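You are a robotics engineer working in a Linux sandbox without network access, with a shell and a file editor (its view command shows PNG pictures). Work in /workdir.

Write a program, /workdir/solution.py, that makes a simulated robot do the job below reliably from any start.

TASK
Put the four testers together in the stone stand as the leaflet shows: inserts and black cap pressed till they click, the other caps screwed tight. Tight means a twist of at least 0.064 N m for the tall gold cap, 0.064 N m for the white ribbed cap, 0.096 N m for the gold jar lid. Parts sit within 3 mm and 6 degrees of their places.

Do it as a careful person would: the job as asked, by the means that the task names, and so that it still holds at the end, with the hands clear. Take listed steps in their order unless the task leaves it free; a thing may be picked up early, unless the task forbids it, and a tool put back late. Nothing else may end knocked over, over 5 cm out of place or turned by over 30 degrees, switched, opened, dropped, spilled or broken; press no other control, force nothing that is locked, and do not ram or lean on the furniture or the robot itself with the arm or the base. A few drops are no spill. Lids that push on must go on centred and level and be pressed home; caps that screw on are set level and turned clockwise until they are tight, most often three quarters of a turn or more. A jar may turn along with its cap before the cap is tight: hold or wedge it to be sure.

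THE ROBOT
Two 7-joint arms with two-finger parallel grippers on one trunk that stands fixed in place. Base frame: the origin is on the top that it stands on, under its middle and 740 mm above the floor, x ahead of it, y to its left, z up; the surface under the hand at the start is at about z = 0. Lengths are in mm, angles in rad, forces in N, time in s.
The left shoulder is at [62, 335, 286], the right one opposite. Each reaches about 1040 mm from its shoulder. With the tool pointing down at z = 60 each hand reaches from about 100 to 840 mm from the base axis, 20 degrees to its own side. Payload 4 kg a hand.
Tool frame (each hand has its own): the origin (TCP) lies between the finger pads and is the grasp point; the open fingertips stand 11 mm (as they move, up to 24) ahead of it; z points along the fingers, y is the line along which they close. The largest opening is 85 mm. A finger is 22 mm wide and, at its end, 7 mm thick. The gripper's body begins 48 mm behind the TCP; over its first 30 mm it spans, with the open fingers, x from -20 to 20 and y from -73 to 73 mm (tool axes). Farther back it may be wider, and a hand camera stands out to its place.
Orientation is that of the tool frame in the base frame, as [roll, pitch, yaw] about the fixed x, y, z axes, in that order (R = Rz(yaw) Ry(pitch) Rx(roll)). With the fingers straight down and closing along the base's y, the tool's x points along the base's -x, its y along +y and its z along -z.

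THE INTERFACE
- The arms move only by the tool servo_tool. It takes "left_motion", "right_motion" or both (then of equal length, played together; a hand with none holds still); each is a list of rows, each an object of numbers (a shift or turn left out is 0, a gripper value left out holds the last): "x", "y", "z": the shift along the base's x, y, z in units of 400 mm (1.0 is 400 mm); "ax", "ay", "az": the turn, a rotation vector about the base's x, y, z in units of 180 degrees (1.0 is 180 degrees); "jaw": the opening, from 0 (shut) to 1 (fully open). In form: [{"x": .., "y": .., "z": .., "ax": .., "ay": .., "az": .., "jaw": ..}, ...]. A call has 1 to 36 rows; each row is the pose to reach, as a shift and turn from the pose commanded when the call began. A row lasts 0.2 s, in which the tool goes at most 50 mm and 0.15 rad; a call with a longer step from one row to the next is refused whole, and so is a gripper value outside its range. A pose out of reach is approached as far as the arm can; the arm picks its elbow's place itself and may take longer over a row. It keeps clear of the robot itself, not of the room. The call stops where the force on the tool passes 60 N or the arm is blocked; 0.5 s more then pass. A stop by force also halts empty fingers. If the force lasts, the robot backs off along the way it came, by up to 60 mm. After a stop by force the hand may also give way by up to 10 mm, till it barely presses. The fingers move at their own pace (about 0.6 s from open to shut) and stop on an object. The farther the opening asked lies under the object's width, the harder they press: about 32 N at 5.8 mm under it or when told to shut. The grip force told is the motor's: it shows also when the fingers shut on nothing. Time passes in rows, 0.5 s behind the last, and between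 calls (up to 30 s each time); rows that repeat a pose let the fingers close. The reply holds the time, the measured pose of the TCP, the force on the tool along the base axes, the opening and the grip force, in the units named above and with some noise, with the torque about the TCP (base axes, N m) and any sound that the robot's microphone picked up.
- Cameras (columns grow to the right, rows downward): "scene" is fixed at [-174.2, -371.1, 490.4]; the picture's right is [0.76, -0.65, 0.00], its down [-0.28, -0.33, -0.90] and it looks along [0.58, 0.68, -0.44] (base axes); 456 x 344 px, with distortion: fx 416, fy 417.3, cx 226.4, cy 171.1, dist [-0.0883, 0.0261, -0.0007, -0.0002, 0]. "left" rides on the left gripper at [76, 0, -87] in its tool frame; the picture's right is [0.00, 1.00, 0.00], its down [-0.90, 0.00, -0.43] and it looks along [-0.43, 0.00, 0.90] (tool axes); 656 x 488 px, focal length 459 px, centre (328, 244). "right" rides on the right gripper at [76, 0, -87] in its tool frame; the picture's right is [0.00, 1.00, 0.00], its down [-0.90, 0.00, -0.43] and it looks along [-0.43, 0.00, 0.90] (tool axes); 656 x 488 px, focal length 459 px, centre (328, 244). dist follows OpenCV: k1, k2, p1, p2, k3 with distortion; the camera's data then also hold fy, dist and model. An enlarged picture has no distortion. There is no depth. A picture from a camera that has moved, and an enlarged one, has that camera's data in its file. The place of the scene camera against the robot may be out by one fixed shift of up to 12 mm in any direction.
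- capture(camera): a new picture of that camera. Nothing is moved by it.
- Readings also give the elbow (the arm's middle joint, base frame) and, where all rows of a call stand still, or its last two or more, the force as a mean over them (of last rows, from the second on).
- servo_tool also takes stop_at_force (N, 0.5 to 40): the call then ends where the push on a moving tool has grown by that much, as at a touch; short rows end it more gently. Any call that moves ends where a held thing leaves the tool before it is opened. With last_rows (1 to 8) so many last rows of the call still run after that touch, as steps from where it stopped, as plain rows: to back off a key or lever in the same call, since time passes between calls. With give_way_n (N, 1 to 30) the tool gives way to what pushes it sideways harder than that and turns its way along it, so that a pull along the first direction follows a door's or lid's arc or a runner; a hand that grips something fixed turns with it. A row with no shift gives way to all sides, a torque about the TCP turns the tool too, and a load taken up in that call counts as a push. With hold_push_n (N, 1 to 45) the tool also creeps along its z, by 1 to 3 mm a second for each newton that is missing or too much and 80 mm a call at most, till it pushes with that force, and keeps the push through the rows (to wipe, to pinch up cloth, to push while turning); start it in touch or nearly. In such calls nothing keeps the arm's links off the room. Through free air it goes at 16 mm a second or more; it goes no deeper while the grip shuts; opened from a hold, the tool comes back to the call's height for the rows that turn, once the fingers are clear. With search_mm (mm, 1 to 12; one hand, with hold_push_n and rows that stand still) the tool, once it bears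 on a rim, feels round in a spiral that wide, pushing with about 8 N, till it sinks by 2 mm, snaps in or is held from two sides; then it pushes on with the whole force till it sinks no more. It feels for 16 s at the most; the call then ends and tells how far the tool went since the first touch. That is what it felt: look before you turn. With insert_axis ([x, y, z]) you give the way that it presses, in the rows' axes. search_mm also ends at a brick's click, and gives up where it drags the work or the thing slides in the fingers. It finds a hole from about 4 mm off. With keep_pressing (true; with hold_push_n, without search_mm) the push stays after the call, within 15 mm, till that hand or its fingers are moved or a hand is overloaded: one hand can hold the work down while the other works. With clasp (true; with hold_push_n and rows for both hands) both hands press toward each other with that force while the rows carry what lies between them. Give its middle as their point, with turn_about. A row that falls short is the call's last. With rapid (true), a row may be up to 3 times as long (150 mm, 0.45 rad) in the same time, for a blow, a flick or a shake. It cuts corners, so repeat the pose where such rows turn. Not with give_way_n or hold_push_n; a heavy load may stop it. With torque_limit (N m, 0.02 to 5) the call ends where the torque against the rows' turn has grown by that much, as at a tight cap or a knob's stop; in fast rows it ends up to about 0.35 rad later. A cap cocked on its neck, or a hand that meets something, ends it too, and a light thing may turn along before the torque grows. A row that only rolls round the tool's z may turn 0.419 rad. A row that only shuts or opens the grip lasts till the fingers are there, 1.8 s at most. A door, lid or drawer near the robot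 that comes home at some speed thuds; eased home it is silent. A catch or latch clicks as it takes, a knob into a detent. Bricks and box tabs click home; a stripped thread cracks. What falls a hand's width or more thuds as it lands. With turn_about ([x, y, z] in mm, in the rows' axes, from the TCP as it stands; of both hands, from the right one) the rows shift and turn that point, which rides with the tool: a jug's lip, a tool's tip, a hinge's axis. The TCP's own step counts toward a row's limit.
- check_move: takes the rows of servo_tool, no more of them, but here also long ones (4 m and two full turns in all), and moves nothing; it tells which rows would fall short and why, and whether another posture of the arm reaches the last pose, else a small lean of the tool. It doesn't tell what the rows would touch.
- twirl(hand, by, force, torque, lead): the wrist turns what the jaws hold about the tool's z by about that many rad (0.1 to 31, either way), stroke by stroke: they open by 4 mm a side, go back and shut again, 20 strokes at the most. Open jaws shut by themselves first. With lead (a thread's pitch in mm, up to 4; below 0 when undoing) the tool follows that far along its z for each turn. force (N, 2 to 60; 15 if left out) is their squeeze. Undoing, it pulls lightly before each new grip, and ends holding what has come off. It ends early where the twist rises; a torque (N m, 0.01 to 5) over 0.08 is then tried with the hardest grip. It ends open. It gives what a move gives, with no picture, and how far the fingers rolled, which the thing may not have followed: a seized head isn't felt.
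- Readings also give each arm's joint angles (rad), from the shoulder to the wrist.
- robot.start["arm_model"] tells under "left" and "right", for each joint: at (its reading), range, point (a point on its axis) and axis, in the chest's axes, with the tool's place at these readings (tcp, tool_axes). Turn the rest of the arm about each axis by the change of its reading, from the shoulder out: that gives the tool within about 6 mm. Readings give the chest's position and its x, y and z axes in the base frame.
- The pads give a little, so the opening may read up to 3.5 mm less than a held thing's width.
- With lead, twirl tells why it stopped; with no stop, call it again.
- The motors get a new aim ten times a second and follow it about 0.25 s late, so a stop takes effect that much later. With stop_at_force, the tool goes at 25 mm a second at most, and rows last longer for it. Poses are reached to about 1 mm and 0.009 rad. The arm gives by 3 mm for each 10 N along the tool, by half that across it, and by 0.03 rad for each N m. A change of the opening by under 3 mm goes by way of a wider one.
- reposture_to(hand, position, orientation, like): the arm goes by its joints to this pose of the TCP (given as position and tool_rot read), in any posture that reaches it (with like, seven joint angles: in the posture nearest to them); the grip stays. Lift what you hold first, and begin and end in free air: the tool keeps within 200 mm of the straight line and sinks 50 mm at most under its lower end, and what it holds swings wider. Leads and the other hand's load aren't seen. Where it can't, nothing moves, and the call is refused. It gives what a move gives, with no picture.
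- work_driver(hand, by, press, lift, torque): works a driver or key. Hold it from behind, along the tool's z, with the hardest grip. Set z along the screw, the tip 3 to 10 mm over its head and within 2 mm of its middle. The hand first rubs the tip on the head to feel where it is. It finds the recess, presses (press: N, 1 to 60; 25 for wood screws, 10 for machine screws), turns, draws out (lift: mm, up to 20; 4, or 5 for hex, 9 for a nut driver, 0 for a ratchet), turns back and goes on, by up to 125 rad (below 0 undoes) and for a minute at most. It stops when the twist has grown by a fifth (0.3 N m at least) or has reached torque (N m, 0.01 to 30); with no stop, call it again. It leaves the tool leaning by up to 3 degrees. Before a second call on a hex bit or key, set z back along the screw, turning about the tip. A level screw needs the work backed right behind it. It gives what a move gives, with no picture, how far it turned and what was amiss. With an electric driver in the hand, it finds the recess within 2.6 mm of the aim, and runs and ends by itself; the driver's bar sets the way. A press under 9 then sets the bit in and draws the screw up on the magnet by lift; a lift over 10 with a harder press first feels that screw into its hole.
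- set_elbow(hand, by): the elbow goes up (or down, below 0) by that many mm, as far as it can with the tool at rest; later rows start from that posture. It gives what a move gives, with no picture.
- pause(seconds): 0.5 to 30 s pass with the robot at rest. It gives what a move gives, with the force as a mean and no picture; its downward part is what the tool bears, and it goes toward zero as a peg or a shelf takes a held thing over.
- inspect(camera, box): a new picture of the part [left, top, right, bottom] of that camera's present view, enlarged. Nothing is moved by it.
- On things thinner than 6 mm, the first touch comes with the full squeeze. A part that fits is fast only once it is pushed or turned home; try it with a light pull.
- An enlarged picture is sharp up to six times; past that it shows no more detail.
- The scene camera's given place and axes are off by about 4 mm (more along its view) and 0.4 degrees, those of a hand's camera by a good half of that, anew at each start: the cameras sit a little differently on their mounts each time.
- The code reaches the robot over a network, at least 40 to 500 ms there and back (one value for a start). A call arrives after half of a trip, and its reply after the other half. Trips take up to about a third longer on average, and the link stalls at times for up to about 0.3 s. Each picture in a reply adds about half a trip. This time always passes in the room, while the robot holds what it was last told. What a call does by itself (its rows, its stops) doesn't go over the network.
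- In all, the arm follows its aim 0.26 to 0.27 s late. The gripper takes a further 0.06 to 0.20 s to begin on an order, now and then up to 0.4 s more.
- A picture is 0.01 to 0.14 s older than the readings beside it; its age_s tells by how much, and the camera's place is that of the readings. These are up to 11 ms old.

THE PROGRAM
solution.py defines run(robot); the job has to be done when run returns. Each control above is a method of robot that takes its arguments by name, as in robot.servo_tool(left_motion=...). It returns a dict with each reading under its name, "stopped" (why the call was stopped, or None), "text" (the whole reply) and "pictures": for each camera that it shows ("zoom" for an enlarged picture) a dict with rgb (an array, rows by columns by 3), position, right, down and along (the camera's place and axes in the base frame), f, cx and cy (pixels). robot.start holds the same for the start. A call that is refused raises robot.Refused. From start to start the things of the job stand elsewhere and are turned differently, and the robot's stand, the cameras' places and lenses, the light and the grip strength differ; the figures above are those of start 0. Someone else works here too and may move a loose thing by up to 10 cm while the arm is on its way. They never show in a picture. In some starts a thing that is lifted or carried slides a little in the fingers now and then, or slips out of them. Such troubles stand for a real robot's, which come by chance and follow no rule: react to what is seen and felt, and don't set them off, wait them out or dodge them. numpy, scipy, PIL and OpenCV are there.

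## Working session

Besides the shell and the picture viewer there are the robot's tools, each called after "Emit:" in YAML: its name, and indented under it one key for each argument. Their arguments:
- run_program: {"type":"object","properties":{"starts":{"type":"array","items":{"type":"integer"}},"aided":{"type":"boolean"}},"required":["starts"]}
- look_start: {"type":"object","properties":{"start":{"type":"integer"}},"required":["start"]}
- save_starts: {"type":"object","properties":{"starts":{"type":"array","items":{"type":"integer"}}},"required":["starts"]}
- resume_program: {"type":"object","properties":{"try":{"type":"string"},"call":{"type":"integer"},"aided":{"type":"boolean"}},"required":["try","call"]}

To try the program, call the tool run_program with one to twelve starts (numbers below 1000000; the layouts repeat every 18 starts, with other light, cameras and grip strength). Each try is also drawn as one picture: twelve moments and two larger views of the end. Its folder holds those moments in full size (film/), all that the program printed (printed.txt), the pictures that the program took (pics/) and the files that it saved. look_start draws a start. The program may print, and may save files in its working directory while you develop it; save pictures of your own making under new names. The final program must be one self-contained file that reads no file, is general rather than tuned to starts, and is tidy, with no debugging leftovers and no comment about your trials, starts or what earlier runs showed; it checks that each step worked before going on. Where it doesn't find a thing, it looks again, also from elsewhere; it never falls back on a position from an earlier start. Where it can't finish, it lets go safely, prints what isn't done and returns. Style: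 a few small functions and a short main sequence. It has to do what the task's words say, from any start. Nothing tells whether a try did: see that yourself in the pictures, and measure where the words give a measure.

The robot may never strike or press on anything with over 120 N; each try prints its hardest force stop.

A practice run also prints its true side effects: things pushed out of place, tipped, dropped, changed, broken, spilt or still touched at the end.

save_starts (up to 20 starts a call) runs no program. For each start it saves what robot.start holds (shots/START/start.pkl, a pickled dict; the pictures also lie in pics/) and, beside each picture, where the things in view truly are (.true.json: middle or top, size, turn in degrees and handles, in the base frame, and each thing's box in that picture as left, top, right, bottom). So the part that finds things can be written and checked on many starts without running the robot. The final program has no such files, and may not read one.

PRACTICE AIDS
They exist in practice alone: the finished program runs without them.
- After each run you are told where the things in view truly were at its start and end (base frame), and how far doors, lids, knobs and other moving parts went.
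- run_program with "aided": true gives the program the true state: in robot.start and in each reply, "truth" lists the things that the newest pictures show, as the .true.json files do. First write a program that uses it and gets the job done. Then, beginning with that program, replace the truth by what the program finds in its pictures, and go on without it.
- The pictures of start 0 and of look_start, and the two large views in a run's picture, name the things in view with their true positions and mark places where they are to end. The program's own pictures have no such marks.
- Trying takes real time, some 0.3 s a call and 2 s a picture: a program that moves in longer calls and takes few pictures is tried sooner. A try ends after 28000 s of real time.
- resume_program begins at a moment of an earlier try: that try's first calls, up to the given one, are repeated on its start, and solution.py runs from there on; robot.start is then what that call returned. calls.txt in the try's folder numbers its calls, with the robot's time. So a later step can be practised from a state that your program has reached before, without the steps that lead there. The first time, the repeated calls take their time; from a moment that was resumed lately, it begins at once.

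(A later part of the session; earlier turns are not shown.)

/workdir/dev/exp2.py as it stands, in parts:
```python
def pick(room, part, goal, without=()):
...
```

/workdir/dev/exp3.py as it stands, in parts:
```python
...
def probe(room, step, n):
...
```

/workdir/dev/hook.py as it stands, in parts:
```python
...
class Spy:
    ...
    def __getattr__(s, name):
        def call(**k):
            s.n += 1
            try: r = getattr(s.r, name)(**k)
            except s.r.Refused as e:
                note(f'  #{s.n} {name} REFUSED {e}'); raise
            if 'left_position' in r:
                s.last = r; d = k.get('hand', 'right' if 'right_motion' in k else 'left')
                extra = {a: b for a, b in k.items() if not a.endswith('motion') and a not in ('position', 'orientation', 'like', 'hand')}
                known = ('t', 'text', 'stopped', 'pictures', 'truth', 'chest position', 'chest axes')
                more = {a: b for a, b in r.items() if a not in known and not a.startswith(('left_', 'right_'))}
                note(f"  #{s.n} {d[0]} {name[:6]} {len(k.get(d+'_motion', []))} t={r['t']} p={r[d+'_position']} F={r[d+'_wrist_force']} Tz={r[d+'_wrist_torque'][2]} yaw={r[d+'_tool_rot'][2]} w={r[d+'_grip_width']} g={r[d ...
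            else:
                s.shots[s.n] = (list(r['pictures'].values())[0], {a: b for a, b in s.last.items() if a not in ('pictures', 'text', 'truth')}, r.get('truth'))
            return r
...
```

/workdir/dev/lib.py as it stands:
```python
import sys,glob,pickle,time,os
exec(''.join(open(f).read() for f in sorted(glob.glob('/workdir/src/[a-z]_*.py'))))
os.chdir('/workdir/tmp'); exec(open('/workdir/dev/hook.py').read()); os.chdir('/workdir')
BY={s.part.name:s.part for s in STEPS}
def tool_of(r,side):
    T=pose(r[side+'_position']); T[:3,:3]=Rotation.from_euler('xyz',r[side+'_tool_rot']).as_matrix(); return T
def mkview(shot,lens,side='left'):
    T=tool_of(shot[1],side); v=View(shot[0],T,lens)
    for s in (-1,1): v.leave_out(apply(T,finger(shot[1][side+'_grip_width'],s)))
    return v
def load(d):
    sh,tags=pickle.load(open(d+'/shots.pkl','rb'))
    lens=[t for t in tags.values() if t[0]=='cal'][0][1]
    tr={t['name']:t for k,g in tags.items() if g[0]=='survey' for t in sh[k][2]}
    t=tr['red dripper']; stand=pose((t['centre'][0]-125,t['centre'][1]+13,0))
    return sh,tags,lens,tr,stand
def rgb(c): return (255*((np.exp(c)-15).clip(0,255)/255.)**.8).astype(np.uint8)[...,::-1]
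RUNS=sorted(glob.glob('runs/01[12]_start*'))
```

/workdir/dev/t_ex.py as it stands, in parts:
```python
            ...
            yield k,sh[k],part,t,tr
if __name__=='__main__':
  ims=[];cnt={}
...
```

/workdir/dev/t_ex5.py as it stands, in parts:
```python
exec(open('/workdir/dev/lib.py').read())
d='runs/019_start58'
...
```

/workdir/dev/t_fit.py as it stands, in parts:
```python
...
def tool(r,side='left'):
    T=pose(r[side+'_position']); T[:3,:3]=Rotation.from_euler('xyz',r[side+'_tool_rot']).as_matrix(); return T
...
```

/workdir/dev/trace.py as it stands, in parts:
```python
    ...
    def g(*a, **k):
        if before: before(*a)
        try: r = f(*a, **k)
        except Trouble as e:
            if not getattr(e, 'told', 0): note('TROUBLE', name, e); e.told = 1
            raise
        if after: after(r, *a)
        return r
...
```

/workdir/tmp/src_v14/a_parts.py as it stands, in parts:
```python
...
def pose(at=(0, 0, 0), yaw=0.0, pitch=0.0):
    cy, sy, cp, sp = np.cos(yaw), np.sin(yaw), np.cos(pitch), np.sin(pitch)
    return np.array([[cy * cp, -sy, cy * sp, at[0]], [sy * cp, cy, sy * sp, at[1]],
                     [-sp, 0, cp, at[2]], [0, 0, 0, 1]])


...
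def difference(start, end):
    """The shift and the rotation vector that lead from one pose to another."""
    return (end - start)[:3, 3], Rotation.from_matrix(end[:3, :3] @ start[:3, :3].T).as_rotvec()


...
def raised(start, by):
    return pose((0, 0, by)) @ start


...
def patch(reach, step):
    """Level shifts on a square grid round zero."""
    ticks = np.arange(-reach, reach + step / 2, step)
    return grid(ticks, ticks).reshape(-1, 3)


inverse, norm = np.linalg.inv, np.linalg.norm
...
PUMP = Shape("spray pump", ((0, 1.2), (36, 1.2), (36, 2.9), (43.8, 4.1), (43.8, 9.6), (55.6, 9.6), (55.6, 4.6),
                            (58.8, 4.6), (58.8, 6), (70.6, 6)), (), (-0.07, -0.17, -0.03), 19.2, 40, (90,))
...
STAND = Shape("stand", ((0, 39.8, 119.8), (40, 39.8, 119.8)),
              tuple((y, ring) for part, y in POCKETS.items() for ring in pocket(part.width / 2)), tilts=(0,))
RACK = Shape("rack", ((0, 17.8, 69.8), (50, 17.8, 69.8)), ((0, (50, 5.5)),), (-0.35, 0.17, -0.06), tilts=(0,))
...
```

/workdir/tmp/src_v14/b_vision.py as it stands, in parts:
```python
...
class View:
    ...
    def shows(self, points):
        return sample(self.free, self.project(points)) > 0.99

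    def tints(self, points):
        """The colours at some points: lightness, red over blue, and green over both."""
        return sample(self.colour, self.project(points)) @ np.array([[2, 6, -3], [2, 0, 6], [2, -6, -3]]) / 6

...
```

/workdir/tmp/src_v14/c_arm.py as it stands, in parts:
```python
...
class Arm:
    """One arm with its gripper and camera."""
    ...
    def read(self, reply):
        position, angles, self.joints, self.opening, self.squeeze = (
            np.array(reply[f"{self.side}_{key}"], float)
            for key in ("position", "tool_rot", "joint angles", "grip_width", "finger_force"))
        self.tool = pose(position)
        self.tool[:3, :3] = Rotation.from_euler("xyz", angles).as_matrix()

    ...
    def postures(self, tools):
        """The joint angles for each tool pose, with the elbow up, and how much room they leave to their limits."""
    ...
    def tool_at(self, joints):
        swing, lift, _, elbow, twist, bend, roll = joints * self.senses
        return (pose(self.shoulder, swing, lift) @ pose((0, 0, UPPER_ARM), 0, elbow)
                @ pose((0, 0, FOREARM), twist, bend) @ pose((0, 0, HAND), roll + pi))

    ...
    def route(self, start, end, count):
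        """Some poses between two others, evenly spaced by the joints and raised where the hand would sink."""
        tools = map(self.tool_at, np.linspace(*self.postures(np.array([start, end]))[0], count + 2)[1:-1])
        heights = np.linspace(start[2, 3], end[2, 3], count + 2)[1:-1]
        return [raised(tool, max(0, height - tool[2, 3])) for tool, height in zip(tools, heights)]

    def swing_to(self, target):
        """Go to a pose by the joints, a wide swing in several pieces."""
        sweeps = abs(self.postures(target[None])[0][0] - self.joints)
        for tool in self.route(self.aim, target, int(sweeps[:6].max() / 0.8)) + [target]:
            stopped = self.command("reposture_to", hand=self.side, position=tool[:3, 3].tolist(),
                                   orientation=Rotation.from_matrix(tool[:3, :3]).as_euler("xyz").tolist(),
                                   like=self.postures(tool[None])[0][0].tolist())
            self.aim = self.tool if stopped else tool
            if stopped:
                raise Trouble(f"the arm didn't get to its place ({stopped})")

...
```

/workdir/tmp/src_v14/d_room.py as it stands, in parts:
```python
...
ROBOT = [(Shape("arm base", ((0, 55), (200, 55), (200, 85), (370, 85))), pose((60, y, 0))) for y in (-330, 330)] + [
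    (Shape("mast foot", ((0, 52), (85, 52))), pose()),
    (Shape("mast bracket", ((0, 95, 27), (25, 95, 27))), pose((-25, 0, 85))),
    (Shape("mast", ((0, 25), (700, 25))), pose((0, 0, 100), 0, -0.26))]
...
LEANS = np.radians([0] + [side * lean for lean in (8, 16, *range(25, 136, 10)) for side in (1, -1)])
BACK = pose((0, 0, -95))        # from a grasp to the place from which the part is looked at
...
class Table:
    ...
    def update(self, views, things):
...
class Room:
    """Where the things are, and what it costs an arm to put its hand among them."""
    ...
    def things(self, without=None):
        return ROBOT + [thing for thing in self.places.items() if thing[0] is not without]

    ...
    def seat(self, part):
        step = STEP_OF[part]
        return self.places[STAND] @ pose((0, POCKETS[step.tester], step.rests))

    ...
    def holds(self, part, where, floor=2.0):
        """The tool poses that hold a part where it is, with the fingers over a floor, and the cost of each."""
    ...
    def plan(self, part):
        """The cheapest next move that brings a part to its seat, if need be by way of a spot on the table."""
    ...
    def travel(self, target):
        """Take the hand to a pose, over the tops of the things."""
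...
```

```bash
cd /workdir; awk '/^STEP spray pump/{p=1} p' runs/020_start60/log.txt | cut -c1-190 | head -70
```

```text
STEP spray pump 622.9
CARRY spray pump left [ 150.  -160.     9.6] tilt=90 slopes 21 15
  #289 l repost 0 t=640.5 p=[294.4, 268.6, 196.4] F=[0.3, 0.1, 0.2] Tz=-0.01 yaw=0.44 w=21.8 g=0.0   
  #290 l repost 0 t=645.9 p=[227.4, 385.4, 196.2] F=[0.0, 0.5, -0.1] Tz=0.03 yaw=2.404 w=21.8 g=0.0   
  #291 l servo_ 4 t=649.9 p=[225.9, 385.2, 119.7] F=[-0.3, 0.0, -0.1] Tz=0.0 yaw=2.404 w=21.8 g=0.0 {'stop_at_force': 5}  
  #292 l servo_ 1 t=651.2 p=[226.1, 385.3, 120.8] F=[0.5, -0.3, -0.4] Tz=-0.03 yaw=2.404 w=29.5 g=0.1   
MATCH spray pump 0.84 [196.7 373.1   9.6] tilt=90 None
  #294 l servo_ 20 t=656.9 p=[192.4, 382.1, 31.3] F=[0.3, -0.3, -0.5] Tz=0.01 yaw=2.402 w=29.5 g=0.1 {'stop_at_force': 5}  
  #295 l servo_ 1 t=658.5 p=[192.5, 382.1, 31.6] F=[-0.9, 0.4, 0.0] Tz=0.0 yaw=2.404 w=18.5 g=36.8   
HELD spray pump [195.9 372.1   9.9] tilt=90 None
  #297 l servo_ 7 t=661.4 p=[192.4, 382.3, 93.3] F=[0.6, 0.0, -0.7] Tz=0.02 yaw=2.402 w=18.5 g=36.8   
  #298 l servo_ 3 t=663.0 p=[192.0, 382.2, 187.8] F=[0.6, -0.2, 0.1] Tz=-0.02 yaw=2.402 w=18.5 g=36.8   
  #299 l repost 0 t=670.2 p=[328.5, 150.1, 193.6] F=[0.3, 0.5, 0.5] Tz=0.04 yaw=-0.344 w=18.5 g=37.0   
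  #300 l repost 0 t=677.4 p=[140.6, -160.3, 189.3] F=[0.1, -0.2, -0.9] Tz=-0.01 yaw=-3.134 w=18.5 g=36.6   
  #301 l servo_ 6 t=680.2 p=[142.4, -157.9, 55.7] F=[0.7, 1.2, 0.1] Tz=0.02 yaw=-3.133 w=18.5 g=36.6   
  #302 l servo_ 12 t=683.3 p=[141.5, -160.1, 31.9] F=[0.3, -0.2, 1.0] Tz=0.01 yaw=-3.133 w=18.5 g=36.9 {'stop_at_force': 3} stopped in row 11 (left hand): FORCE 
  #303 l servo_ 1 t=684.6 p=[141.4, -160.1, 31.8] F=[0.8, -0.2, 0.1] Tz=-0.03 yaw=-3.133 w=28.1 g=0.0   
  #304 l servo_ 4 t=686.5 p=[165.1, -161.9, 123.1] F=[0.6, 0.1, 0.4] Tz=-0.01 yaw=-3.133 w=28.1 g=0.1   
MATCH spray pump 0.84 [ 150.4 -159.8    9.6] tilt=90 None
CARRY spray pump left [275.9 161.9  73.8] tilt=0 slopes 35 55
  #306 l servo_ 1 t=689.5 p=[165.8, -163.0, 149.0] F=[0.0, -0.7, 0.6] Tz=0.0 yaw=-3.133 w=28.1 g=0.1   
  #307 l repost 0 t=696.8 p=[116.1, -129.7, 149.4] F=[0.3, 0.7, 0.0] Tz=0.0 yaw=-1.543 w=28.1 g=0.1   
  #308 reposture_to REFUSED it found no way there; nothing moved
TROUBLE close_in reposture_to was refused: it found no way there; nothing moved
  #309 l servo_ 4 t=698.8 p=[114.8, -129.1, 200.3] F=[-0.4, 0.4, 0.7] Tz=0.0 yaw=-1.543 w=28.1 g=0.0   
  #310 r servo_ 1 t=700.0 p=[240.2, -439.7, 470.0] F=[-0.4, -0.1, 0.5] Tz=-0.01 yaw=1.056 w=85.1 g=0.0   
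FIND spray pump
  #311 l servo_ 2 t=701.5 p=[115.7, -129.9, 250.9] F=[-0.1, -0.3, 0.0] Tz=0.0 yaw=-1.544 w=28.1 g=0.0   
  #312 l repost 0 t=703.8 p=[214.9, -4.9, 317.1] F=[-0.1, 0.8, 0.2] Tz=-0.02 yaw=-0.981 w=28.1 g=0.1   
  #313 l repost 0 t=706.1 p=[249.5, 140.5, 318.4] F=[-0.5, 1.2, 0.6] Tz=0.0 yaw=-0.396 w=28.1 g=0.0   
MATCH stand 0.84 [275.9 129.9  20. ] tilt=0 None
  #315 l repost 0 t=709.7 p=[60.9, -134.5, 318.4] F=[-0.1, 0.1, -0.4] Tz=-0.01 yaw=-1.178 w=28.1 g=0.1   
  #316 l servo_ 1 t=711.6 p=[61.5, -134.8, 299.9] F=[-0.3, 0.0, -0.5] Tz=0.01 yaw=-1.175 w=28.1 g=0.1   
  #318 l servo_ 1 t=713.8 p=[61.6, -134.3, 319.6] F=[0.6, -0.2, 0.4] Tz=0.0 yaw=-1.176 w=28.1 g=0.0   
  #319 l repost 0 t=716.1 p=[85.2, -60.6, 319.4] F=[-0.2, -0.4, 0.6] Tz=0.02 yaw=-0.784 w=28.1 g=0.1   
  #321 l repost 0 t=719.7 p=[239.1, -69.0, 319.5] F=[-0.5, -0.3, -1.0] Tz=0.0 yaw=-0.396 w=28.1 g=0.0   
  #323 l repost 0 t=723.1 p=[214.1, -189.0, 319.9] F=[0.4, -0.1, 0.2] Tz=0.0 yaw=-0.782 w=28.1 g=0.2   
  #324 l servo_ 1 t=724.2 p=[214.1, -189.2, 312.5] F=[-0.9, -0.3, 0.0] Tz=0.0 yaw=-0.782 w=28.1 g=0.1   
SIGHT spray pump 0.48 [ 150.9 -160.1    9.6] tilt=90 | 0.21 [291.1  26.2  49.6] tilt=90 | 0.21 [ 137.5 -159.8    9.6] tilt=90
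  #326 l repost 0 t=734.5 p=[220.8, -151.6, 312.4] F=[0.4, 0.6, -0.9] Tz=0.02 yaw=-0.145 w=28.1 g=0.0   
  #327 l repost 0 t=736.7 p=[182.2, -150.3, 311.9] F=[0.2, 0.3, 0.7] Tz=0.0 yaw=0.298 w=28.1 g=0.1   
  #328 l servo_ 8 t=739.2 p=[183.6, -150.4, 115.2] F=[-0.2, 0.4, -0.2] Tz=0.01 yaw=0.297 w=28.1 g=0.1   
  #330 l servo_ 2 t=741.5 p=[182.6, -150.2, 151.1] F=[0.6, -1.0, 1.0] Tz=0.01 yaw=0.296 w=28.1 g=0.0   
  #331 l repost 0 t=750.5 p=[119.7, -149.8, 149.8] F=[0.0, -0.2, -0.1] Tz=-0.02 yaw=2.84 w=28.1 g=0.0   
  #332 l servo_ 2 t=751.9 p=[120.0, -150.0, 114.2] F=[-0.6, 0.3, -0.5] Tz=-0.03 yaw=2.842 w=28.1 g=0.1   
MATCH spray pump 0.70 [ 150.5 -159.8    9.6] tilt=90 None
EXAMINE spray pump [ 150.9 -160.1    9.6] tilt=90 True
CARRY spray pump left [275.9 161.9  73.8] tilt=0 slopes 35 55
  #334 l servo_ 2 t=756.8 p=[120.1, -149.3, 150.4] F=[0.2, -0.3, 0.4] Tz=0.0 yaw=2.842 w=28.1 g=0.0   
  #335 reposture_to REFUSED it found no way there; nothing moved
TROUBLE close_in reposture_to was refused: it found no way there; nothing moved
  #336 l servo_ 4 t=759.0 p=[120.4, -149.6, 200.5] F=[0.3, 0.2, -0.1] Tz=0.03 yaw=2.842 w=28.1 g=0.1   
  #337 r servo_ 1 t=760.1 p=[240.2, -439.6, 470.0] F=[-0.2, -0.4, 0.2] Tz=-0.03 yaw=1.054 w=85.1 g=0.1   
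FIND spray pump
  #338 l servo_ 4 t=762.8 p=[120.2, -149.1, 319.8] F=[-0.9, -0.8, -0.6] Tz=0.0 yaw=2.84 w=28.1 g=0.0   
  #339 l repost 0 t=765.4 p=[251.2, 25.8, 326.6] F=[-0.3, -0.2, -0.1] Tz=0.0 yaw=-2.347 w=28.1 g=0.1   
  #340 l repost 0 t=768.1 p=[264.5, 155.6, 318.8] F=[0.5, 0.1, -0.2] Tz=0.03 yaw=-1.176 w=28.1 g=0.1   
MATCH stand 0.82 [275.9 129.9  20. ] tilt=0 None
  #342 l repost 0 t=771.8 p=[149.3, -133.8, 318.6] F=[-1.4, -0.2, -0.8] Tz=0.02 yaw=-1.969 w=28.1 g=0.1   
  #343 l servo_ 1 t=773.7 p=[148.2, -134.6, 299.4] F=[-0.6, 0.6, -0.8] Tz=0.0 yaw=-1.967 w=28.1 g=0.1   
  #345 l servo_ 1 t=775.6 p=[149.7, -133.9, 320.5] F=[-0.2, -0.2, 0.5] Tz=0.01 yaw=-1.967 w=28.1 g=0.1   
  #346 l repost 0 t=777.8 p=[125.1, -59.7, 319.1] F=[-0.3, 0.2, -0.8] Tz=-0.04 yaw=-2.352 w=28.1 g=0.0   
  #348 l repost 0 t=780.8 p=[276.5, -53.5, 319.6] F=[-0.2, 0.3, 0.1] Tz=-0.02 yaw=-1.967 w=28.1 g=0.1   
  #350 l repost 0 t=784.5 p=[276.4, -213.0, 319.5] F=[0.9, 0.6, -0.2] Tz=-0.01 yaw=-1.967 w=28.1 g=0.1   
SIGHT spray pump 0.52 [ 150.6 -160.3    9.6] tilt=90 | 0.27 [ 138.7 -159.6    9.6] tilt=90 | 0.14 [ 231.4 -308.8    9.6] tilt=90
  #352 l repost 0 t=800.8 p=[181.6, -149.8, 319.5] F=[0.8, 0.4, -0.1] Tz=0.03 yaw=0.3 w=28.1 g=0.1   
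  #353 l servo_ 9 t=804.2 p=[181.1, -149.7, 113.7] F=[1.4, -0.1, 0.7] Tz=0.0 yaw=0.3 w=28.1 g=0.1   
  #355 l servo_ 2 t=806.4 p=[181.2, -150.2, 150.6] F=[-0.2, 0.1, -0.6] Tz=-0.04 yaw=0.3 w=28.1 g=0.0   
  #356 l repost 0 t=815.5 p=[119.2, -151.0, 150.4] F=[-0.5, -0.3, -0.2] Tz=-0.03 yaw=2.843 w=28.1 g=0.1   
  #357 l servo_ 2 t=816.8 p=[120.4, -151.9, 115.0] F=[-0.6, 0.1, -0.3] Tz=-0.02 yaw=2.843 w=28.1 g=0.0   
```

```bash
cd /workdir; awk '/^STEP spray pump/{p=1} p' runs/020_start63/log.txt | cut -c1-190 | head -45
```

```text
STEP spray pump 357.3
CARRY spray pump left [450.  100.    9.6] tilt=90 slopes 5 5
  #183 l repost 0 t=373.6 p=[420.5, 139.9, 197.6] F=[0.5, 0.0, -0.1] Tz=0.0 yaw=-0.277 w=22.4 g=0.0   
  #184 l servo_ 4 t=375.2 p=[420.3, 140.5, 121.9] F=[0.5, 1.0, -0.8] Tz=0.03 yaw=-0.286 w=22.4 g=0.1   
  #185 l servo_ 1 t=376.3 p=[420.6, 139.6, 121.9] F=[0.4, -0.4, 0.7] Tz=-0.01 yaw=-0.286 w=28.8 g=0.0   
MATCH spray pump 0.71 [395.7 147.9   9.6] tilt=90 None
  #187 l servo_ 20 t=381.7 p=[412.7, 142.7, 26.9] F=[-0.8, 0.8, 0.3] Tz=0.01 yaw=-0.286 w=28.8 g=0.1 {'stop_at_force': 5}  
  #188 l servo_ 1 t=383.0 p=[412.6, 142.7, 26.7] F=[0.0, -0.1, 0.3] Tz=-0.03 yaw=-0.286 w=19.4 g=38.7   
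HELD spray pump [395.7 147.7   9.6] tilt=90 None
  #190 l servo_ 7 t=385.6 p=[413.3, 143.0, 87.4] F=[-0.1, 0.1, 0.3] Tz=0.01 yaw=-0.286 w=19.4 g=38.9   
  #191 l servo_ 3 t=387.0 p=[411.0, 142.9, 190.2] F=[0.0, 0.0, -0.5] Tz=0.03 yaw=-0.286 w=19.4 g=38.8   
  #192 l repost 0 t=392.9 p=[449.9, 117.6, 189.8] F=[0.7, 0.3, -0.6] Tz=0.04 yaw=1.569 w=19.4 g=38.6   
  #193 l servo_ 6 t=394.9 p=[448.4, 117.2, 50.6] F=[-0.3, -0.7, -0.8] Tz=0.02 yaw=1.569 w=19.4 g=38.3   
  #194 l servo_ 12 t=397.7 p=[450.5, 117.2, 26.6] F=[0.2, 0.4, 1.0] Tz=0.0 yaw=1.569 w=19.4 g=38.7 {'stop_at_force': 3} stopped in row 11 (left hand): FORCE 
  #195 l servo_ 1 t=398.9 p=[449.6, 117.9, 26.7] F=[0.3, -0.8, -0.7] Tz=0.01 yaw=1.569 w=29.2 g=0.0   
  #196 l servo_ 4 t=400.4 p=[449.4, 125.7, 122.7] F=[0.1, 0.8, 0.3] Tz=-0.04 yaw=1.569 w=29.2 g=0.2   
MATCH spray pump 0.72 [447.6 100.    9.6] tilt=90 None
CARRY spray pump left [275.7 262.2  73.8] tilt=0 slopes 35 55
  #198 l servo_ 2 t=402.5 p=[449.2, 126.8, 190.2] F=[0.9, 0.0, -0.3] Tz=0.0 yaw=1.569 w=29.2 g=0.1   
  #199 l repost 0 t=415.1 p=[447.3, 181.5, 190.4] F=[-0.1, -0.1, -0.4] Tz=0.03 yaw=-1.571 w=29.2 g=0.0   
  #200 l servo_ 4 t=416.6 p=[448.3, 183.4, 106.1] F=[-0.3, 0.5, 0.3] Tz=-0.04 yaw=-1.571 w=29.2 g=0.0   
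  #201 l servo_ 1 t=417.6 p=[448.3, 183.2, 106.5] F=[0.8, 0.2, 0.0] Tz=0.03 yaw=-1.571 w=29.2 g=0.2   
MATCH spray pump 0.76 [447.5 100.4   9.6] tilt=90 None
  #203 l servo_ 19 t=422.7 p=[447.3, 128.5, 28.0] F=[-0.2, -0.4, 0.3] Tz=0.01 yaw=-1.564 w=29.2 g=0.0 {'stop_at_force': 5}  
  #204 l servo_ 1 t=423.8 p=[447.3, 128.3, 27.9] F=[0.5, -0.8, 0.3] Tz=0.02 yaw=-1.564 w=18.7 g=39.2   
HELD spray pump [447.4 100.4   9.6] tilt=90 None
  #206 l servo_ 7 t=426.4 p=[447.6, 128.6, 88.0] F=[0.1, -1.0, -0.7] Tz=-0.03 yaw=-1.564 w=18.7 g=39.4   
  #207 l servo_ 3 t=427.8 p=[447.2, 127.4, 189.0] F=[-0.5, -0.7, -0.6] Tz=0.0 yaw=-1.564 w=18.7 g=38.8   
  #208 reposture_to REFUSED it found no way there; nothing moved
PUTBACK spray pump
  #209 l servo_ 7 t=430.2 p=[447.6, 127.5, 249.4] F=[0.0, -0.6, 0.0] Tz=-0.01 yaw=-1.566 w=18.7 g=39.0   
  #210 l repost 0 t=431.2 p=[449.4, 127.6, 250.6] F=[0.7, 0.4, -0.3] Tz=-0.01 yaw=-1.566 w=18.7 g=38.6   
  #211 l servo_ 9 t=433.8 p=[450.0, 127.4, 47.3] F=[0.3, 0.4, 0.7] Tz=-0.04 yaw=-1.564 w=18.7 g=37.9   
  #212 l servo_ 12 t=436.4 p=[448.8, 128.0, 27.3] F=[-0.1, -0.3, -0.3] Tz=0.03 yaw=-1.566 w=18.7 g=39.3 {'stop_at_force': 4} stopped in row 9 (left hand): FORCE 
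TROUBLE carry reposture_to was refused: it found no way there; nothing moved
  #213 l servo_ 4 t=437.5 p=[449.1, 128.4, 27.3] F=[0.1, 0.1, 0.6] Tz=-0.02 yaw=-1.566 w=18.7 g=38.9 {'stop_at_force': 4} stopped in row 2 (left hand): FORCE 
  #214 l servo_ 1 t=438.7 p=[449.8, 128.2, 27.2] F=[0.5, 1.2, 0.1] Tz=-0.02 yaw=-1.566 w=29.4 g=0.1   
  #215 l servo_ 7 t=440.8 p=[449.9, 127.4, 127.5] F=[0.4, 0.4, -0.2] Tz=0.01 yaw=-1.566 w=29.4 g=0.0   
  #216 r servo_ 1 t=441.8 p=[240.0, -440.2, 470.1] F=[-1.1, -0.2, -0.5] Tz=0.0 yaw=1.056 w=85.5 g=0.1   
FIND spray pump
  #217 l servo_ 6 t=444.1 p=[449.9, 128.2, 318.9] F=[-0.3, 0.0, -0.1] Tz=-0.01 yaw=-1.566 w=29.4 g=0.0   
  #218 l repost 0 t=446.1 p=[274.6, 259.5, 317.3] F=[-0.6, 0.0, -0.2] Tz=0.03 yaw=-1.565 w=29.4 g=0.1   
MATCH stand 0.65 [275.8 230.2  20. ] tilt=0 None
  #220 l repost 0 t=449.4 p=[378.4, 11.5, 317.2] F=[0.1, -0.3, 0.8] Tz=0.02 yaw=-1.96 w=29.4 g=0.0   
  #222 l repost 0 t=452.0 p=[367.6, 174.2, 317.6] F=[0.8, 0.3, 0.6] Tz=-0.02 yaw=-1.569 w=29.4 g=0.0   
```

```bash
cd /workdir; export OMP_NUM_THREADS=1; cat > dev/t_ref.py <<'E'
exec(open('/workdir/dev/lib.py').read())
class Rb:
    class Refused(Exception): pass
def room_at(d,k):
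    sh,tags=pickle.load(open(d+'/shots.pkl','rb')); r=Rb(); r.start=sh[k][1]
    room=Room(r); t=tags[k]
    room.places={ {**BY,'stand':STAND,'rack':RACK}[n]:w for n,w in t[5].items()}
    room.arm.lens=t[3]
    views=[mkview(sh[j],g[2],g[3]) for j,g in tags.items() if g[0]=='over' and g[1]==430 and j<k]
    around=patch(200, 10) + room.places[STAND][:3, 3]
    room.table.tint = np.median(np.vstack([view.tints(around)[view.shows(around)] for view in views[:9]]), 0)
    room.table.update(views, room.things())
    room.idle.aim=pose(room.idle.rest)
    return room
def fake(room):
    arm=room.arm
    def command(control,**k):
        if control=='reposture_to':
            T=pose(k['position']); T[:3,:3]=Rotation.from_euler('xyz',k['orientation']).as_matrix()
            j,r=arm.postures(T[None]); print(' repost',T[:3,3],'slope',round(np.degrees(np.arccos(-T[2,2]))),j[0],'room',r[0].round(2)); arm.joints=j[0]; arm.tool=T
    def move(target,*a,**k):
        j,r=arm.postures(target[None]); print(' move',target[:3,3],j[0],r[0].round(2)); arm.aim=arm.tool=target; arm.joints=j[0]
    arm.command=command; arm.move=move
if __name__=='__main__':
    room=room_at('runs/020_start63',202); mv=room.plan(PUMP); fake(room); print(room.arm.joints)
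    room.arm.move(raised(mv.pick,60)); del room.places[PUMP]
    room.travel(raised(mv.put,25+52.5))
    room=room_at('runs/020_start60',305); mv=room.plan(PUMP); fake(room); print(room.arm.joints)
    room.travel(mv.pick@BACK)
E
python dev/t_ref.py; python - <<'E'
import pickle,glob
s=pickle.load(open(sorted(glob.glob('/workdir/shots/*/start.pkl'))[0],'rb'))
for j in s['arm_model']['left']['joints'] if 'joints' in s['arm_model']['left'] else [s['arm_model']['left']]: print(j)
E
```

```text
[-0.14  0.6  -0.07  2.03 -0.88  0.78  2.37]
 move [447.68 127.66  87.78] [ 0.06  0.64  0.    2.05 -1.05  0.72  2.42] 0.48
 move [447.68 127.66 190.  ] [ 0.06  0.42  0.    1.96 -0.81  0.91  2.07] 0.71
 repost [289.96 262.19 190.  ] slope 55 [ 0.14  0.72  0.    1.69 -0.12  1.69 -0.09] room 0.29
 move [289.96 262.19 178.98] [ 0.14  0.74  0.    1.69 -0.12  1.66 -0.09] 0.32
[ 1.21  0.7  -0.    1.5  -0.28  1.05  2.08]
 move [ 165.1 -161.9  150. ] [ 1.21  0.66  0.    1.47 -0.28  1.11  2.06] 0.84
 repost [ 115.5  -130.83  150.  ] slope 15 [ 1.56  0.66  0.    1.48  0.17  1.21 -0.08] room 0.77
 repost [  67.83 -160.    150.  ] slope 35 [ 1.9   0.72  0.    1.54  0.62  1.18 -2.24] room 0.5
 move [  67.83 -160.    105.6 ] [ 1.9   0.79  0.    1.58  0.65  1.1  -2.3 ] 0.5
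{'at': [0.38572, 0.32062, 0.99431, 1.68616, -0.2789, 1.28683, -2.47697], 'range': [[-3.05433, 3.05433], [-2.19911, 2.19911], [-3.05433, 3.05433], [0.03491, 2.53073], [-3.05433, 3.05433], [-2.04204, 2.04204], [-3.05433, 3.05433]], 'point': [[60.0, 330.0, -128.3], [62.0, 335.0, 0.0], [125.8, 315.9, 199.7], [190.7, 285.9, 397.7], [351.6, 404.1, 337.7], [431.8, 466.7, 308.0], [432.0, 466.6, 140.6]], 'axis': [[0.0, 0.0, -1.0], [0.3762, 0.9265, 0.0], [0.292, -0.1186, 0.9491], [-0.5321, 0.8044, 0.2642], [0.7559, 0.5919, -0.2798], [-0.6166, 0.7873, -0.0001], [0.0004, 0.0002, -1.0]], 'slides': [False, False, False, False, False, False, False], 'tcp': [432.0, 466.6, -1.5], 'tool_axes': [[-1.0, 0.0002, -0.0004], [0.0002, 1.0, 0.0002], [0.0004, 0.0002, -1.0]]}
```

```bash
cd /workdir; export OMP_NUM_THREADS=1; cat > dev/t_ref2.py <<'E'
exec(open('/workdir/dev/t_ref.py').read().split("if __name__")[0])
room=room_at('runs/020_start63',202); arm=room.arm
for j in np.linspace([ 0.06,0.42,0.,1.96,-0.81,0.91,2.07],[ 0.14,0.72,0.,1.69,-0.12,1.69,-0.09],8): print(arm.tool_at(j)[:3,3])
E
python dev/t_ref2.py; grep -h "CARRY spray pump.*tilt=0" runs/0{19,20}*/log.txt | sort | uniq -c; grep -c REFUSED runs/0{15,16,17,18,19,20}*/log.txt | grep -v ':0'; awk '/^STEP spray pump/{p=1} p' runs/020_start63/log.txt | grep -B3 -A1 REFUSED | cut -c1-150
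```

```text
[446.3  129.49 189.02]
[416.29 131.72 179.34]
[386.73 141.08 172.25]
[359.02 156.88 168.36]
[334.4  178.09 168.16]
[313.92 203.46 171.99]
[298.41 231.51 179.97]
[288.39 260.66 192.05]
      1 CARRY spray pump left [226.  511.9  73.8] tilt=0 slopes 35 55
      1 CARRY spray pump left [275.5 262.2  73.8] tilt=0 slopes 56 35
      4 CARRY spray pump left [275.7 262.2  73.8] tilt=0 slopes 35 55
      1 CARRY spray pump left [275.7 561.9  73.8] tilt=0 slopes 35 55
      1 CARRY spray pump left [275.8 162.1  73.8] tilt=0 slopes 45 45
      1 CARRY spray pump left [275.8 212.   73.8] tilt=0 slopes 35 55
      1 CARRY spray pump left [275.8 262.1  73.8] tilt=0 slopes 35 55
      4 CARRY spray pump left [275.9 161.9  73.8] tilt=0 slopes 35 55
      1 CARRY spray pump left [275.9 162.1  73.8] tilt=0 slopes 35 55
      1 CARRY spray pump left [276.  211.9  73.8] tilt=0 slopes 35 55
      1 CARRY spray pump left [276.  262.   73.8] tilt=0 slopes 35 55
      1 CARRY spray pump left [276.  262.2  73.8] tilt=0 slopes 35 55
      1 CARRY spray pump left [276.1 162.2  73.8] tilt=0 slopes 35 55
runs/015_start46/log.txt:2
runs/016_start48/log.txt:7
runs/016_start50/log.txt:3
runs/017_start48/log.txt:4
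runs/017_start50/log.txt:7
runs/018_start35/log.txt:7
runs/018_start49/log.txt:6
runs/020_start60/log.txt:4
runs/020_start63/log.txt:4
HELD spray pump [447.4 100.4   9.6] tilt=90 None
  #206 l servo_ 7 t=426.4 p=[447.6, 128.6, 88.0] F=[0.1, -1.0, -0.7] Tz=-0.03 yaw=-1.564 w=18.7 g=39.4   
  #207 l servo_ 3 t=427.8 p=[447.2, 127.4, 189.0] F=[-0.5, -0.7, -0.6] Tz=0.0 yaw=-1.564 w=18.7 g=38.8   
  #208 reposture_to REFUSED it found no way there; nothing moved
PUTBACK spray pump
--
HELD spray pump [450.3 100.4   9.6] tilt=90 None
  #243 l servo_ 7 t=506.4 p=[451.3, 129.3, 87.0] F=[-0.3, -0.2, -0.2] Tz=0.0 yaw=-1.569 w=18.7 g=38.6   
  #244 l servo_ 3 t=507.9 p=[450.0, 128.5, 189.6] F=[0.2, 0.0, -0.6] Tz=0.02 yaw=-1.571 w=18.7 g=39.0   
  #245 reposture_to REFUSED it found no way there; nothing moved
PUTBACK spray pump
--
HELD spray pump [450.2  99.6   9.6] tilt=90 None
  #280 l servo_ 7 t=588.6 p=[449.9, 127.7, 87.8] F=[-0.2, -0.2, -0.8] Tz=-0.04 yaw=-1.571 w=19.1 g=39.2   
  #281 l servo_ 3 t=590.1 p=[449.4, 126.2, 191.3] F=[0.7, -0.1, 0.3] Tz=-0.01 yaw=-1.571 w=19.1 g=38.5   
  #282 reposture_to REFUSED it found no way there; nothing moved
PUTBACK spray pump
--
HELD spray pump [450.3 100.5   9.6] tilt=90 None
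  #317 l servo_ 7 t=669.2 p=[450.6, 127.8, 87.4] F=[-0.5, -0.6, -0.2] Tz=0.0 yaw=-1.564 w=18.4 g=38.9   
  #318 l servo_ 3 t=670.7 p=[449.8, 127.8, 190.0] F=[-0.4, -0.8, -0.1] Tz=0.0 yaw=-1.564 w=18.4 g=38.7   
  #319 reposture_to REFUSED it found no way there; nothing moved
PUTBACK spray pump
```

```bash
cd /workdir; cat dev/build.py; sed -n 205,209p runs/020_start63/calls.txt; cat > dev/probe.py <<'E'
def run(robot):
    np.set_printoptions(precision=2, suppress=True)
    arm = Arm(robot, 'left'); print(arm.joints, arm.tool[:3,3])
    start = arm.tool; j0 = arm.joints
    def go(T, like=True):
        k = dict(like=(arm.postures(T[None])[0][0] if like is True else like).tolist()) if like is not None else {}
        try:
            r = robot.reposture_to(hand='left', position=T[:3,3].tolist(), orientation=Rotation.from_matrix(T[:3,:3]).as_euler('xyz').tolist(), **k)
            arm.read(r); arm.aim = T; return 'ok', arm.joints, r['t']
        except robot.Refused as e: return 'REF', str(e)
    base = pose((290, 262, 190), 0, pi + np.radians(55))
    cands = [pose((290, 262, 190), 0, pi + s*np.radians(55)) @ pose(yaw=y) for s in (1,-1) for y in (0, pi)]
    T = min(cands, key=lambda T: norm(arm.postures(T[None])[0][0] - [0.14,0.72,0,1.69,-0.12,1.69,-0.09]))
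    print(arm.postures(T[None]))
    shift, turn = difference(start, T)
    print(robot.check_move(left_motion=[dict(zip(("x", "y", "z", "ax", "ay", "az"), np.r_[shift / 400, turn / pi].tolist()))])['text'][:600])
    for name, tools in (('direct', [T]), ('higher', [raised(T, 40)]), ('lower', [raised(T, -10)]), ('halves', arm.route(start, T, 1) + [T]), ('quarters', arm.route(start, T, 3) + [T])):
        for t in tools:
            res = go(t); print(name, t[:3,3], res)
            if res[0] != 'ok': break
        if norm(arm.tool[:3,3] - start[:3,3]) > 5: print(' back', go(start))
E
python dev/build.py probe
```

```text
import sys,glob
src=''.join(open(f).read() for f in sorted(glob.glob('/workdir/src/[a-z]_*.py')))
out=src
for a in sys.argv[1:]:
    if a.startswith('layout='):
        g={}; exec(src,g); exec(open('/workdir/dev/layouts.py').read(),g)
        P=g['layout'](int(a[7:])); names={id(v):k for k,v in g.items() if isinstance(v,g['Shape'])}
        out+='\nLAYOUT={'+','.join(f'{names[id(k)]}:np.array({v.round(5).tolist()})' for k,v in P.items())+'}\n'
    else: out+='\n'+open(f'/workdir/dev/{a}.py').read()
open('/workdir/solution.py','w').write(out.rstrip()+'\n')
compile(out,'s','exec')
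205 424.0 s inspect
206 426.4 s servo_tool
207 427.8 s servo_tool
208 430.2 s servo_tool
209 431.2 s reposture_to
```

Emit:
resume_program:
  try: "020_start63"
  call: 207
  aided: true

```text
start 63: the program ran to its end; ended at 509 s after 15 calls; force stops 0; side effects: tester pump is still touched; picture: runs/021_start63/film.png
truly, at the start (base frame, mm): square roll-on bottle middle [463.0, 392.0, 32.0], turned -64.0 degrees; square spray bottle middle [266.0, 455.0, 34.0], turned -114.0 degrees; square oil bottle middle [195.0, 451.0, 26.0], turned -135.0 degrees; square cream jar middle [374.0, 409.0, 19.0], turned 70.0 degrees; roller ball middle [401.0, 313.0, 54.0], turned -90.0 degrees; tall gold cap middle [455.0, 251.0, 15.0], turned -168.0 degrees; spray pump middle [396.0, 148.0, 10.0], turned 74.0 degrees; black spray cap middle [489.0, 196.0, 16.0], turned -83.0 degrees; red dripper middle [401.0, 217.0, 53.0], turned -90.0 degrees; inner lid middle [188.0, 186.0, 7.0], turned 20.0 degrees; gold jar lid middle [366.0, 16.0, 11.0], turned -180.0 degrees; brush cup middle [266.0, -80.0, 50.0], turned -85.0 degrees; stone tester stand middle [276.0, 230.0, 20.0], turned -90.0 degrees; pocket front middle [401.0, -160.0, 32.0], turned 90.0 degrees; pocket divider middle [446.0, -160.0, 42.0], turned 90.0 degrees; sloping side wall middle [278.0, -162.0, 52.0], turned -90.0 degrees
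truly, at the end (base frame, mm): square roll-on bottle middle [276.0, 318.0, 56.0], turned 180.0 degrees; square spray bottle middle [276.0, 262.0, 58.0], turned -180.0 degrees; square oil bottle middle [276.0, 206.0, 50.0], turned 180.0 degrees; square cream jar middle [276.0, 150.0, 43.0], turned 90.0 degrees; roller ball middle [401.0, 313.0, 54.0], turned -90.0 degrees; tall gold cap middle [455.0, 251.0, 15.0], turned -168.0 degrees; spray pump middle [447.0, 99.0, 171.0], turned 180.0 degrees; black spray cap middle [489.0, 196.0, 16.0], turned -83.0 degrees; red dripper middle [276.0, 206.0, 78.0], turned -30.0 degrees; inner lid middle [276.0, 150.0, 64.0], turned -56.0 degrees; gold jar lid middle [366.0, 16.0, 11.0], turned -180.0 degrees; tester leaflet middle [640.0, 230.0, 133.0], turned -90.0 degrees; stone tester stand middle [276.0, 230.0, 20.0], turned -90.0 degrees; brush cup middle [266.0, -80.0, 50.0], turned -85.0 degrees; pocket divider middle [446.0, -160.0, 42.0], turned 90.0 degrees; pocket front middle [401.0, -160.0, 32.0], turned 90.0 degrees
[ 0.03  0.42 -0.04  1.96 -0.8   0.89  2.06] [447.7 127.7 188.7]
(array([[ 0.14,  0.72,  0.  ,  1.69, -0.12,  1.69, -0.09]]), array([0.29]))
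every row is in reach
direct [290. 262. 190.] ('ok', array([ 0.14,  0.72,  0.01,  1.69, -0.11,  1.69, -0.09]), 433.9)
 back ('ok', array([ 0.03,  0.42, -0.04,  1.96, -0.8 ,  0.89,  2.06]), 442.1)
higher [290. 262. 230.] ('ok', array([ 0.15,  0.65,  0.02,  1.66, -0.12,  1.78, -0.09]), 450.4)
 back ('ok', array([ 0.02,  0.42, -0.05,  1.96, -0.8 ,  0.89,  2.06]), 458.6)
lower [290. 262. 180.] ('ok', array([ 0.14,  0.74,  0.01,  1.7 , -0.12,  1.66, -0.09]), 466.8)
 back ('ok', array([ 0.02,  0.42, -0.05,  1.96, -0.8 ,  0.89,  2.06]), 474.9)
halves [347.66 166.23 189.35] ('ok', array([ 0.1 ,  0.53, -0.  ,  1.8 , -0.45,  1.35,  0.95]), 479.1)
halves [290. 262. 190.] ('ok', array([ 0.14,  0.72, -0.  ,  1.69, -0.11,  1.69, -0.1 ]), 483.0)
 back ('ok', array([ 0.02,  0.42, -0.05,  1.96, -0.79,  0.89,  2.05]), 491.2)
quarters [395.43 136.74 189.02] ('ok', array([ 0.07,  0.47, -0.02,  1.87, -0.61,  1.14,  1.49]), 493.7)
quarters [347.66 166.23 189.35] ('ok', array([ 0.09,  0.53, -0.01,  1.8 , -0.45,  1.35,  0.95]), 496.2)
quarters [311.01 210.58 189.68] ('ok', array([ 0.12,  0.62,  0.  ,  1.74, -0.29,  1.54,  0.44]), 498.7)
quarters [290. 262. 190.] ('ok', array([ 0.14,  0.72,  0.01,  1.69, -0.11,  1.69, -0.09]), 501.1)
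 back ('ok', array([ 0.02,  0.42, -0.06,  1.96, -0.79,  0.89,  2.05]), 509.3)
```

```bash
cd /workdir; export OMP_NUM_THREADS=1; cat > dev/t_ref2.py <<'E'
exec(open('/workdir/dev/t_ref.py').read().split("if __name__")[0])
for k in (197,202):
    room=room_at('runs/020_start63',k); arm=room.arm
    (picks,pc),(puts,uc)=room.holds(PUMP,room.places[PUMP]),room.holds(PUMP,room.seat(PUMP))
    tot=pc.min(1)+uc.min(1)-.5*np.sin(LEANS); l=tot.argmin(); print(k,np.degrees(LEANS[l]),tot[l])
    for i in uc[l].argsort()[:5]: print(uc[l,i].round(2),puts[l,i][:3,3],arm.postures(puts[l,i][None]))
E
python dev/t_ref2.py; sed -i "s/note(f'  #{s.n} {name} REFUSED {e}')/note(f'  #{s.n} {name} REFUSED {e}', {a: np.round(b, 3).tolist() for a, b in k.items() if a in ('position', 'orientation', 'like')}, s.last['left_joint angles'])/" dev/hook.py; grep -n REFUSED dev/hook.py | cut -c1-120; grep -h -B1 -A3 REFUSED runs/018_start{35,49}/log.txt | cut -c1-140 | head -40
```

```text
197 55.0 15.025736981976376
10.47 [289.96 262.19 101.48] (array([[ 0.14,  0.89,  0.  ,  1.71, -0.12,  1.49, -0.07]]), array([0.49]))
16.92 [275.76 247.95 101.48] (array([[1.  , 0.8 , 0.  , 2.03, 0.49, 1.23, 0.18]]), array([0.75]))
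25.56 [275.72 276.38 101.48] (array([[-0.75,  0.75,  0.  ,  2.37, -0.81,  0.97, -0.02]]), array([0.39]))
inf [263.42 269.26 101.48] (array([[-1.81,  1.67,  0.  ,  3.14, -2.39,  1.04,  2.16]]), array([-1.92]))
inf [265.68 272.2  101.48] (array([[-1.36,  1.17,  0.  ,  2.97, -1.9 ,  0.82,  1.31]]), array([-1.4]))
202 55.0 15.049355057596935
10.47 [289.96 262.19 101.48] (array([[ 0.14,  0.89,  0.  ,  1.71, -0.12,  1.49, -0.07]]), array([0.49]))
16.92 [275.76 247.95 101.48] (array([[1.  , 0.8 , 0.  , 2.03, 0.49, 1.23, 0.18]]), array([0.75]))
25.56 [275.72 276.38 101.48] (array([[-0.75,  0.75,  0.  ,  2.37, -0.81,  0.97, -0.02]]), array([0.39]))
inf [263.42 269.26 101.48] (array([[-1.81,  1.67,  0.  ,  3.14, -2.39,  1.04,  2.16]]), array([-1.92]))
inf [265.68 272.2  101.48] (array([[-1.36,  1.17,  0.  ,  2.97, -1.9 ,  0.82,  1.31]]), array([-1.4]))
16:                note(f'  #{s.n} {name} REFUSED {e}', {a: np.round(b, 3).tolist() for a, b in k.items() if a in ('posi
  #150 l repost 0 t=371.9 p=[72.0, -160.8, 319.9] F=[-0.1, -0.8, -1.2] Tz=0.0 yaw=-1.323 w=50.4 g=0.0   
  #151 reposture_to REFUSED it found no way there; nothing moved
TROUBLE close_in reposture_to was refused: it found no way there; nothing moved
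  #152 l servo_ 1 t=373.5 p=[72.0, -160.8, 319.9] F=[-0.3, 0.3, 0.1] Tz=-0.04 yaw=-1.323 w=60.4 g=0.1   
  #153 l servo_ 1 t=374.5 p=[72.0, -160.8, 319.9] F=[0.2, 0.3, -1.1] Tz=-0.01 yaw=-1.323 w=60.4 g=0.0   
--
  #159 l repost 0 t=384.8 p=[201.3, -36.1, 369.3] F=[0.1, 0.0, 0.3] Tz=0.02 yaw=-0.393 w=60.4 g=0.1   
  #160 reposture_to REFUSED it found no way there; nothing moved
TROUBLE overhead reposture_to was refused: it found no way there; nothing moved
  #161 l repost 0 t=387.2 p=[18.2, -144.8, 323.3] F=[0.7, 0.0, 0.4] Tz=0.04 yaw=-0.787 w=60.4 g=0.0   
  #163 l repost 0 t=389.7 p=[146.9, -112.6, 322.5] F=[-0.1, 0.0, -0.4] Tz=-0.01 yaw=-0.787 w=60.4 g=0.0   
--
  #176 l repost 0 t=451.3 p=[74.2, -161.2, 319.6] F=[-0.8, -0.2, 1.1] Tz=0.01 yaw=-1.342 w=60.4 g=0.0   
  #177 reposture_to REFUSED it found no way there; nothing moved
TROUBLE close_in reposture_to was refused: it found no way there; nothing moved
  #178 l servo_ 1 t=452.9 p=[74.1, -161.0, 320.0] F=[0.1, -0.4, 0.5] Tz=0.0 yaw=-1.344 w=70.4 g=0.0   
  #179 l servo_ 1 t=454.1 p=[74.1, -161.0, 319.9] F=[0.7, 0.9, 0.5] Tz=0.04 yaw=-1.344 w=70.4 g=0.1   
--
  #185 l repost 0 t=464.4 p=[201.0, -36.8, 369.3] F=[-0.1, -0.2, -0.9] Tz=-0.01 yaw=-0.395 w=70.4 g=0.0   
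  #186 reposture_to REFUSED it found no way there; nothing moved
TROUBLE overhead reposture_to was refused: it found no way there; nothing moved
  #187 l repost 0 t=467.5 p=[19.1, -145.0, 324.6] F=[0.2, 0.2, 0.0] Tz=-0.02 yaw=-0.782 w=70.4 g=0.1   
  #189 l repost 0 t=470.8 p=[146.1, -113.3, 322.7] F=[0.0, 0.2, 0.3] Tz=-0.06 yaw=-0.784 w=70.4 g=0.1   
--
  #202 l repost 0 t=534.7 p=[72.2, -161.8, 319.9] F=[-0.2, 0.8, 0.8] Tz=0.02 yaw=-1.323 w=70.4 g=0.0   
  #203 reposture_to REFUSED it found no way there; nothing moved
TROUBLE close_in reposture_to was refused: it found no way there; nothing moved
  #204 l servo_ 1 t=536.4 p=[72.3, -161.7, 319.9] F=[0.3, 0.0, 0.4] Tz=-0.01 yaw=-1.323 w=80.3 g=0.0   
  #205 l servo_ 1 t=537.5 p=[72.3, -161.7, 319.9] F=[0.3, 0.9, 0.8] Tz=-0.01 yaw=-1.323 w=80.3 g=0.1   
--
  #211 l repost 0 t=547.7 p=[201.0, -36.9, 369.1] F=[-0.6, 1.2, -0.7] Tz=-0.02 yaw=-0.393 w=80.3 g=0.1   
  #212 reposture_to REFUSED it found no way there; nothing moved
TROUBLE overhead reposture_to was refused: it found no way there; nothing moved
  #213 l repost 0 t=550.8 p=[19.1, -145.4, 324.7] F=[1.3, 0.3, 0.0] Tz=0.0 yaw=-0.787 w=80.3 g=0.0   
  #215 l repost 0 t=554.2 p=[146.2, -113.9, 322.8] F=[-0.1, -0.8, 0.0] Tz=-0.01 yaw=-0.78 w=80.3 g=0.1   
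--
  #228 l repost 0 t=620.1 p=[70.1, -162.0, 320.6] F=[0.2, 0.9, 0.8] Tz=0.01 yaw=-1.288 w=80.3 g=0.0   
  #229 reposture_to REFUSED it found no way there; nothing moved
TROUBLE close_in reposture_to was refused: it found no way there; nothing moved
  #230 l servo_ 1 t=621.7 p=[70.2, -162.0, 320.4] F=[0.3, 0.1, 0.3] Tz=0.01 yaw=-1.288 w=85.4 g=0.1   
```

```bash
cd /workdir; export OMP_NUM_THREADS=1; python - <<'E'
s=open('dev/t_ref.py').read()
s=s.replace("    room.table.update(views, room.things())\n","""    first=[g for j,g in tags.items() if g[0]=='look'][0]
    room.table.update(views[:9], ROBOT+[({**BY,'stand':STAND,'rack':RACK}[n],w) for n,w in first[5].items()])
    if views[9:]: room.table.update(views[9:], room.things())
""")
open('dev/t_ref.py','w').write(s)
E
python dev/t_ref2.py;  python dev/t_ref.py | head -6; grep -n "^FIND\|^STEP" runs/020_start63/log.txt | head
```

```text
197 55.0 14.29759153041387
9.74 [275.72 276.38 101.48] (array([[-0.75,  0.75,  0.  ,  2.37, -0.81,  0.97, -0.02]]), array([0.39]))
10.47 [289.96 262.19 101.48] (array([[ 0.14,  0.89,  0.  ,  1.71, -0.12,  1.49, -0.07]]), array([0.49]))
14.91 [275.76 247.95 101.48] (array([[1.  , 0.8 , 0.  , 2.03, 0.49, 1.23, 0.18]]), array([0.75]))
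inf [263.42 269.26 101.48] (array([[-1.81,  1.67,  0.  ,  3.14, -2.39,  1.04,  2.16]]), array([-1.92]))
inf [265.68 272.2  101.48] (array([[-1.36,  1.17,  0.  ,  2.97, -1.9 ,  0.82,  1.31]]), array([-1.4]))
202 55.0 14.32120960603443
9.74 [275.72 276.38 101.48] (array([[-0.75,  0.75,  0.  ,  2.37, -0.81,  0.97, -0.02]]), array([0.39]))
10.47 [289.96 262.19 101.48] (array([[ 0.14,  0.89,  0.  ,  1.71, -0.12,  1.49, -0.07]]), array([0.49]))
14.91 [275.76 247.95 101.48] (array([[1.  , 0.8 , 0.  , 2.03, 0.49, 1.23, 0.18]]), array([0.75]))
inf [263.42 269.26 101.48] (array([[-1.81,  1.67,  0.  ,  3.14, -2.39,  1.04,  2.16]]), array([-1.92]))
inf [265.68 272.2  101.48] (array([[-1.36,  1.17,  0.  ,  2.97, -1.9 ,  0.82,  1.31]]), array([-1.4]))
[-0.14  0.6  -0.07  2.03 -0.88  0.78  2.37]
 move [447.68 127.66  87.78] [ 0.06  0.64  0.    2.05 -1.05  0.72  2.42] 0.48
 move [447.68 127.66 190.  ] [ 0.06  0.42  0.    1.96 -0.81  0.91  2.07] 0.71
 repost [364.86 242.12 190.  ] slope 41 [-0.34  0.39  0.    2.12 -0.73  1.12  0.84] room 0.86
 repost [275.72 276.38 190.  ] slope 55 [-0.75  0.46  0.    2.33 -0.7   1.21 -0.27] room 0.5
 move [275.72 276.38 178.98] [-0.75  0.49  0.    2.34 -0.71  1.18 -0.24] 0.47
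48:STEP cream jar 103.4
69:STEP oil bottle 161.0
92:STEP spray bottle 192.9
116:STEP roll-on bottle 226.1
139:STEP inner lid 264.5
170:STEP red dripper 310.7
199:STEP spray pump 357.3
238:FIND spray pump
276:FIND spray pump
314:FIND spray pump
```

```bash
cd /workdir; python - <<'E'
s=open('dev/probe.py').read()
a=s.index("    base = pose"); b=s.index("    print(arm.postures(T")
s=s[:a]+"""    cands = [pose((275.72, 276.38, 190), pi/2, pi + s*np.radians(55)) @ pose(yaw=y) for s in (1,-1) for y in (0, pi)]
    T = min(cands, key=lambda T: norm(arm.postures(T[None])[0][0] - [-0.75,0.46,0,2.33,-0.7,1.21,-0.27]))
    print([arm.tool_at(j)[2,3].round() for j in np.linspace(arm.joints, arm.postures(T[None])[0][0], 9)])
"""+s[b:]
open('dev/probe.py','w').write(s)
E
python dev/build.py probe
```

```text
(no output)
```

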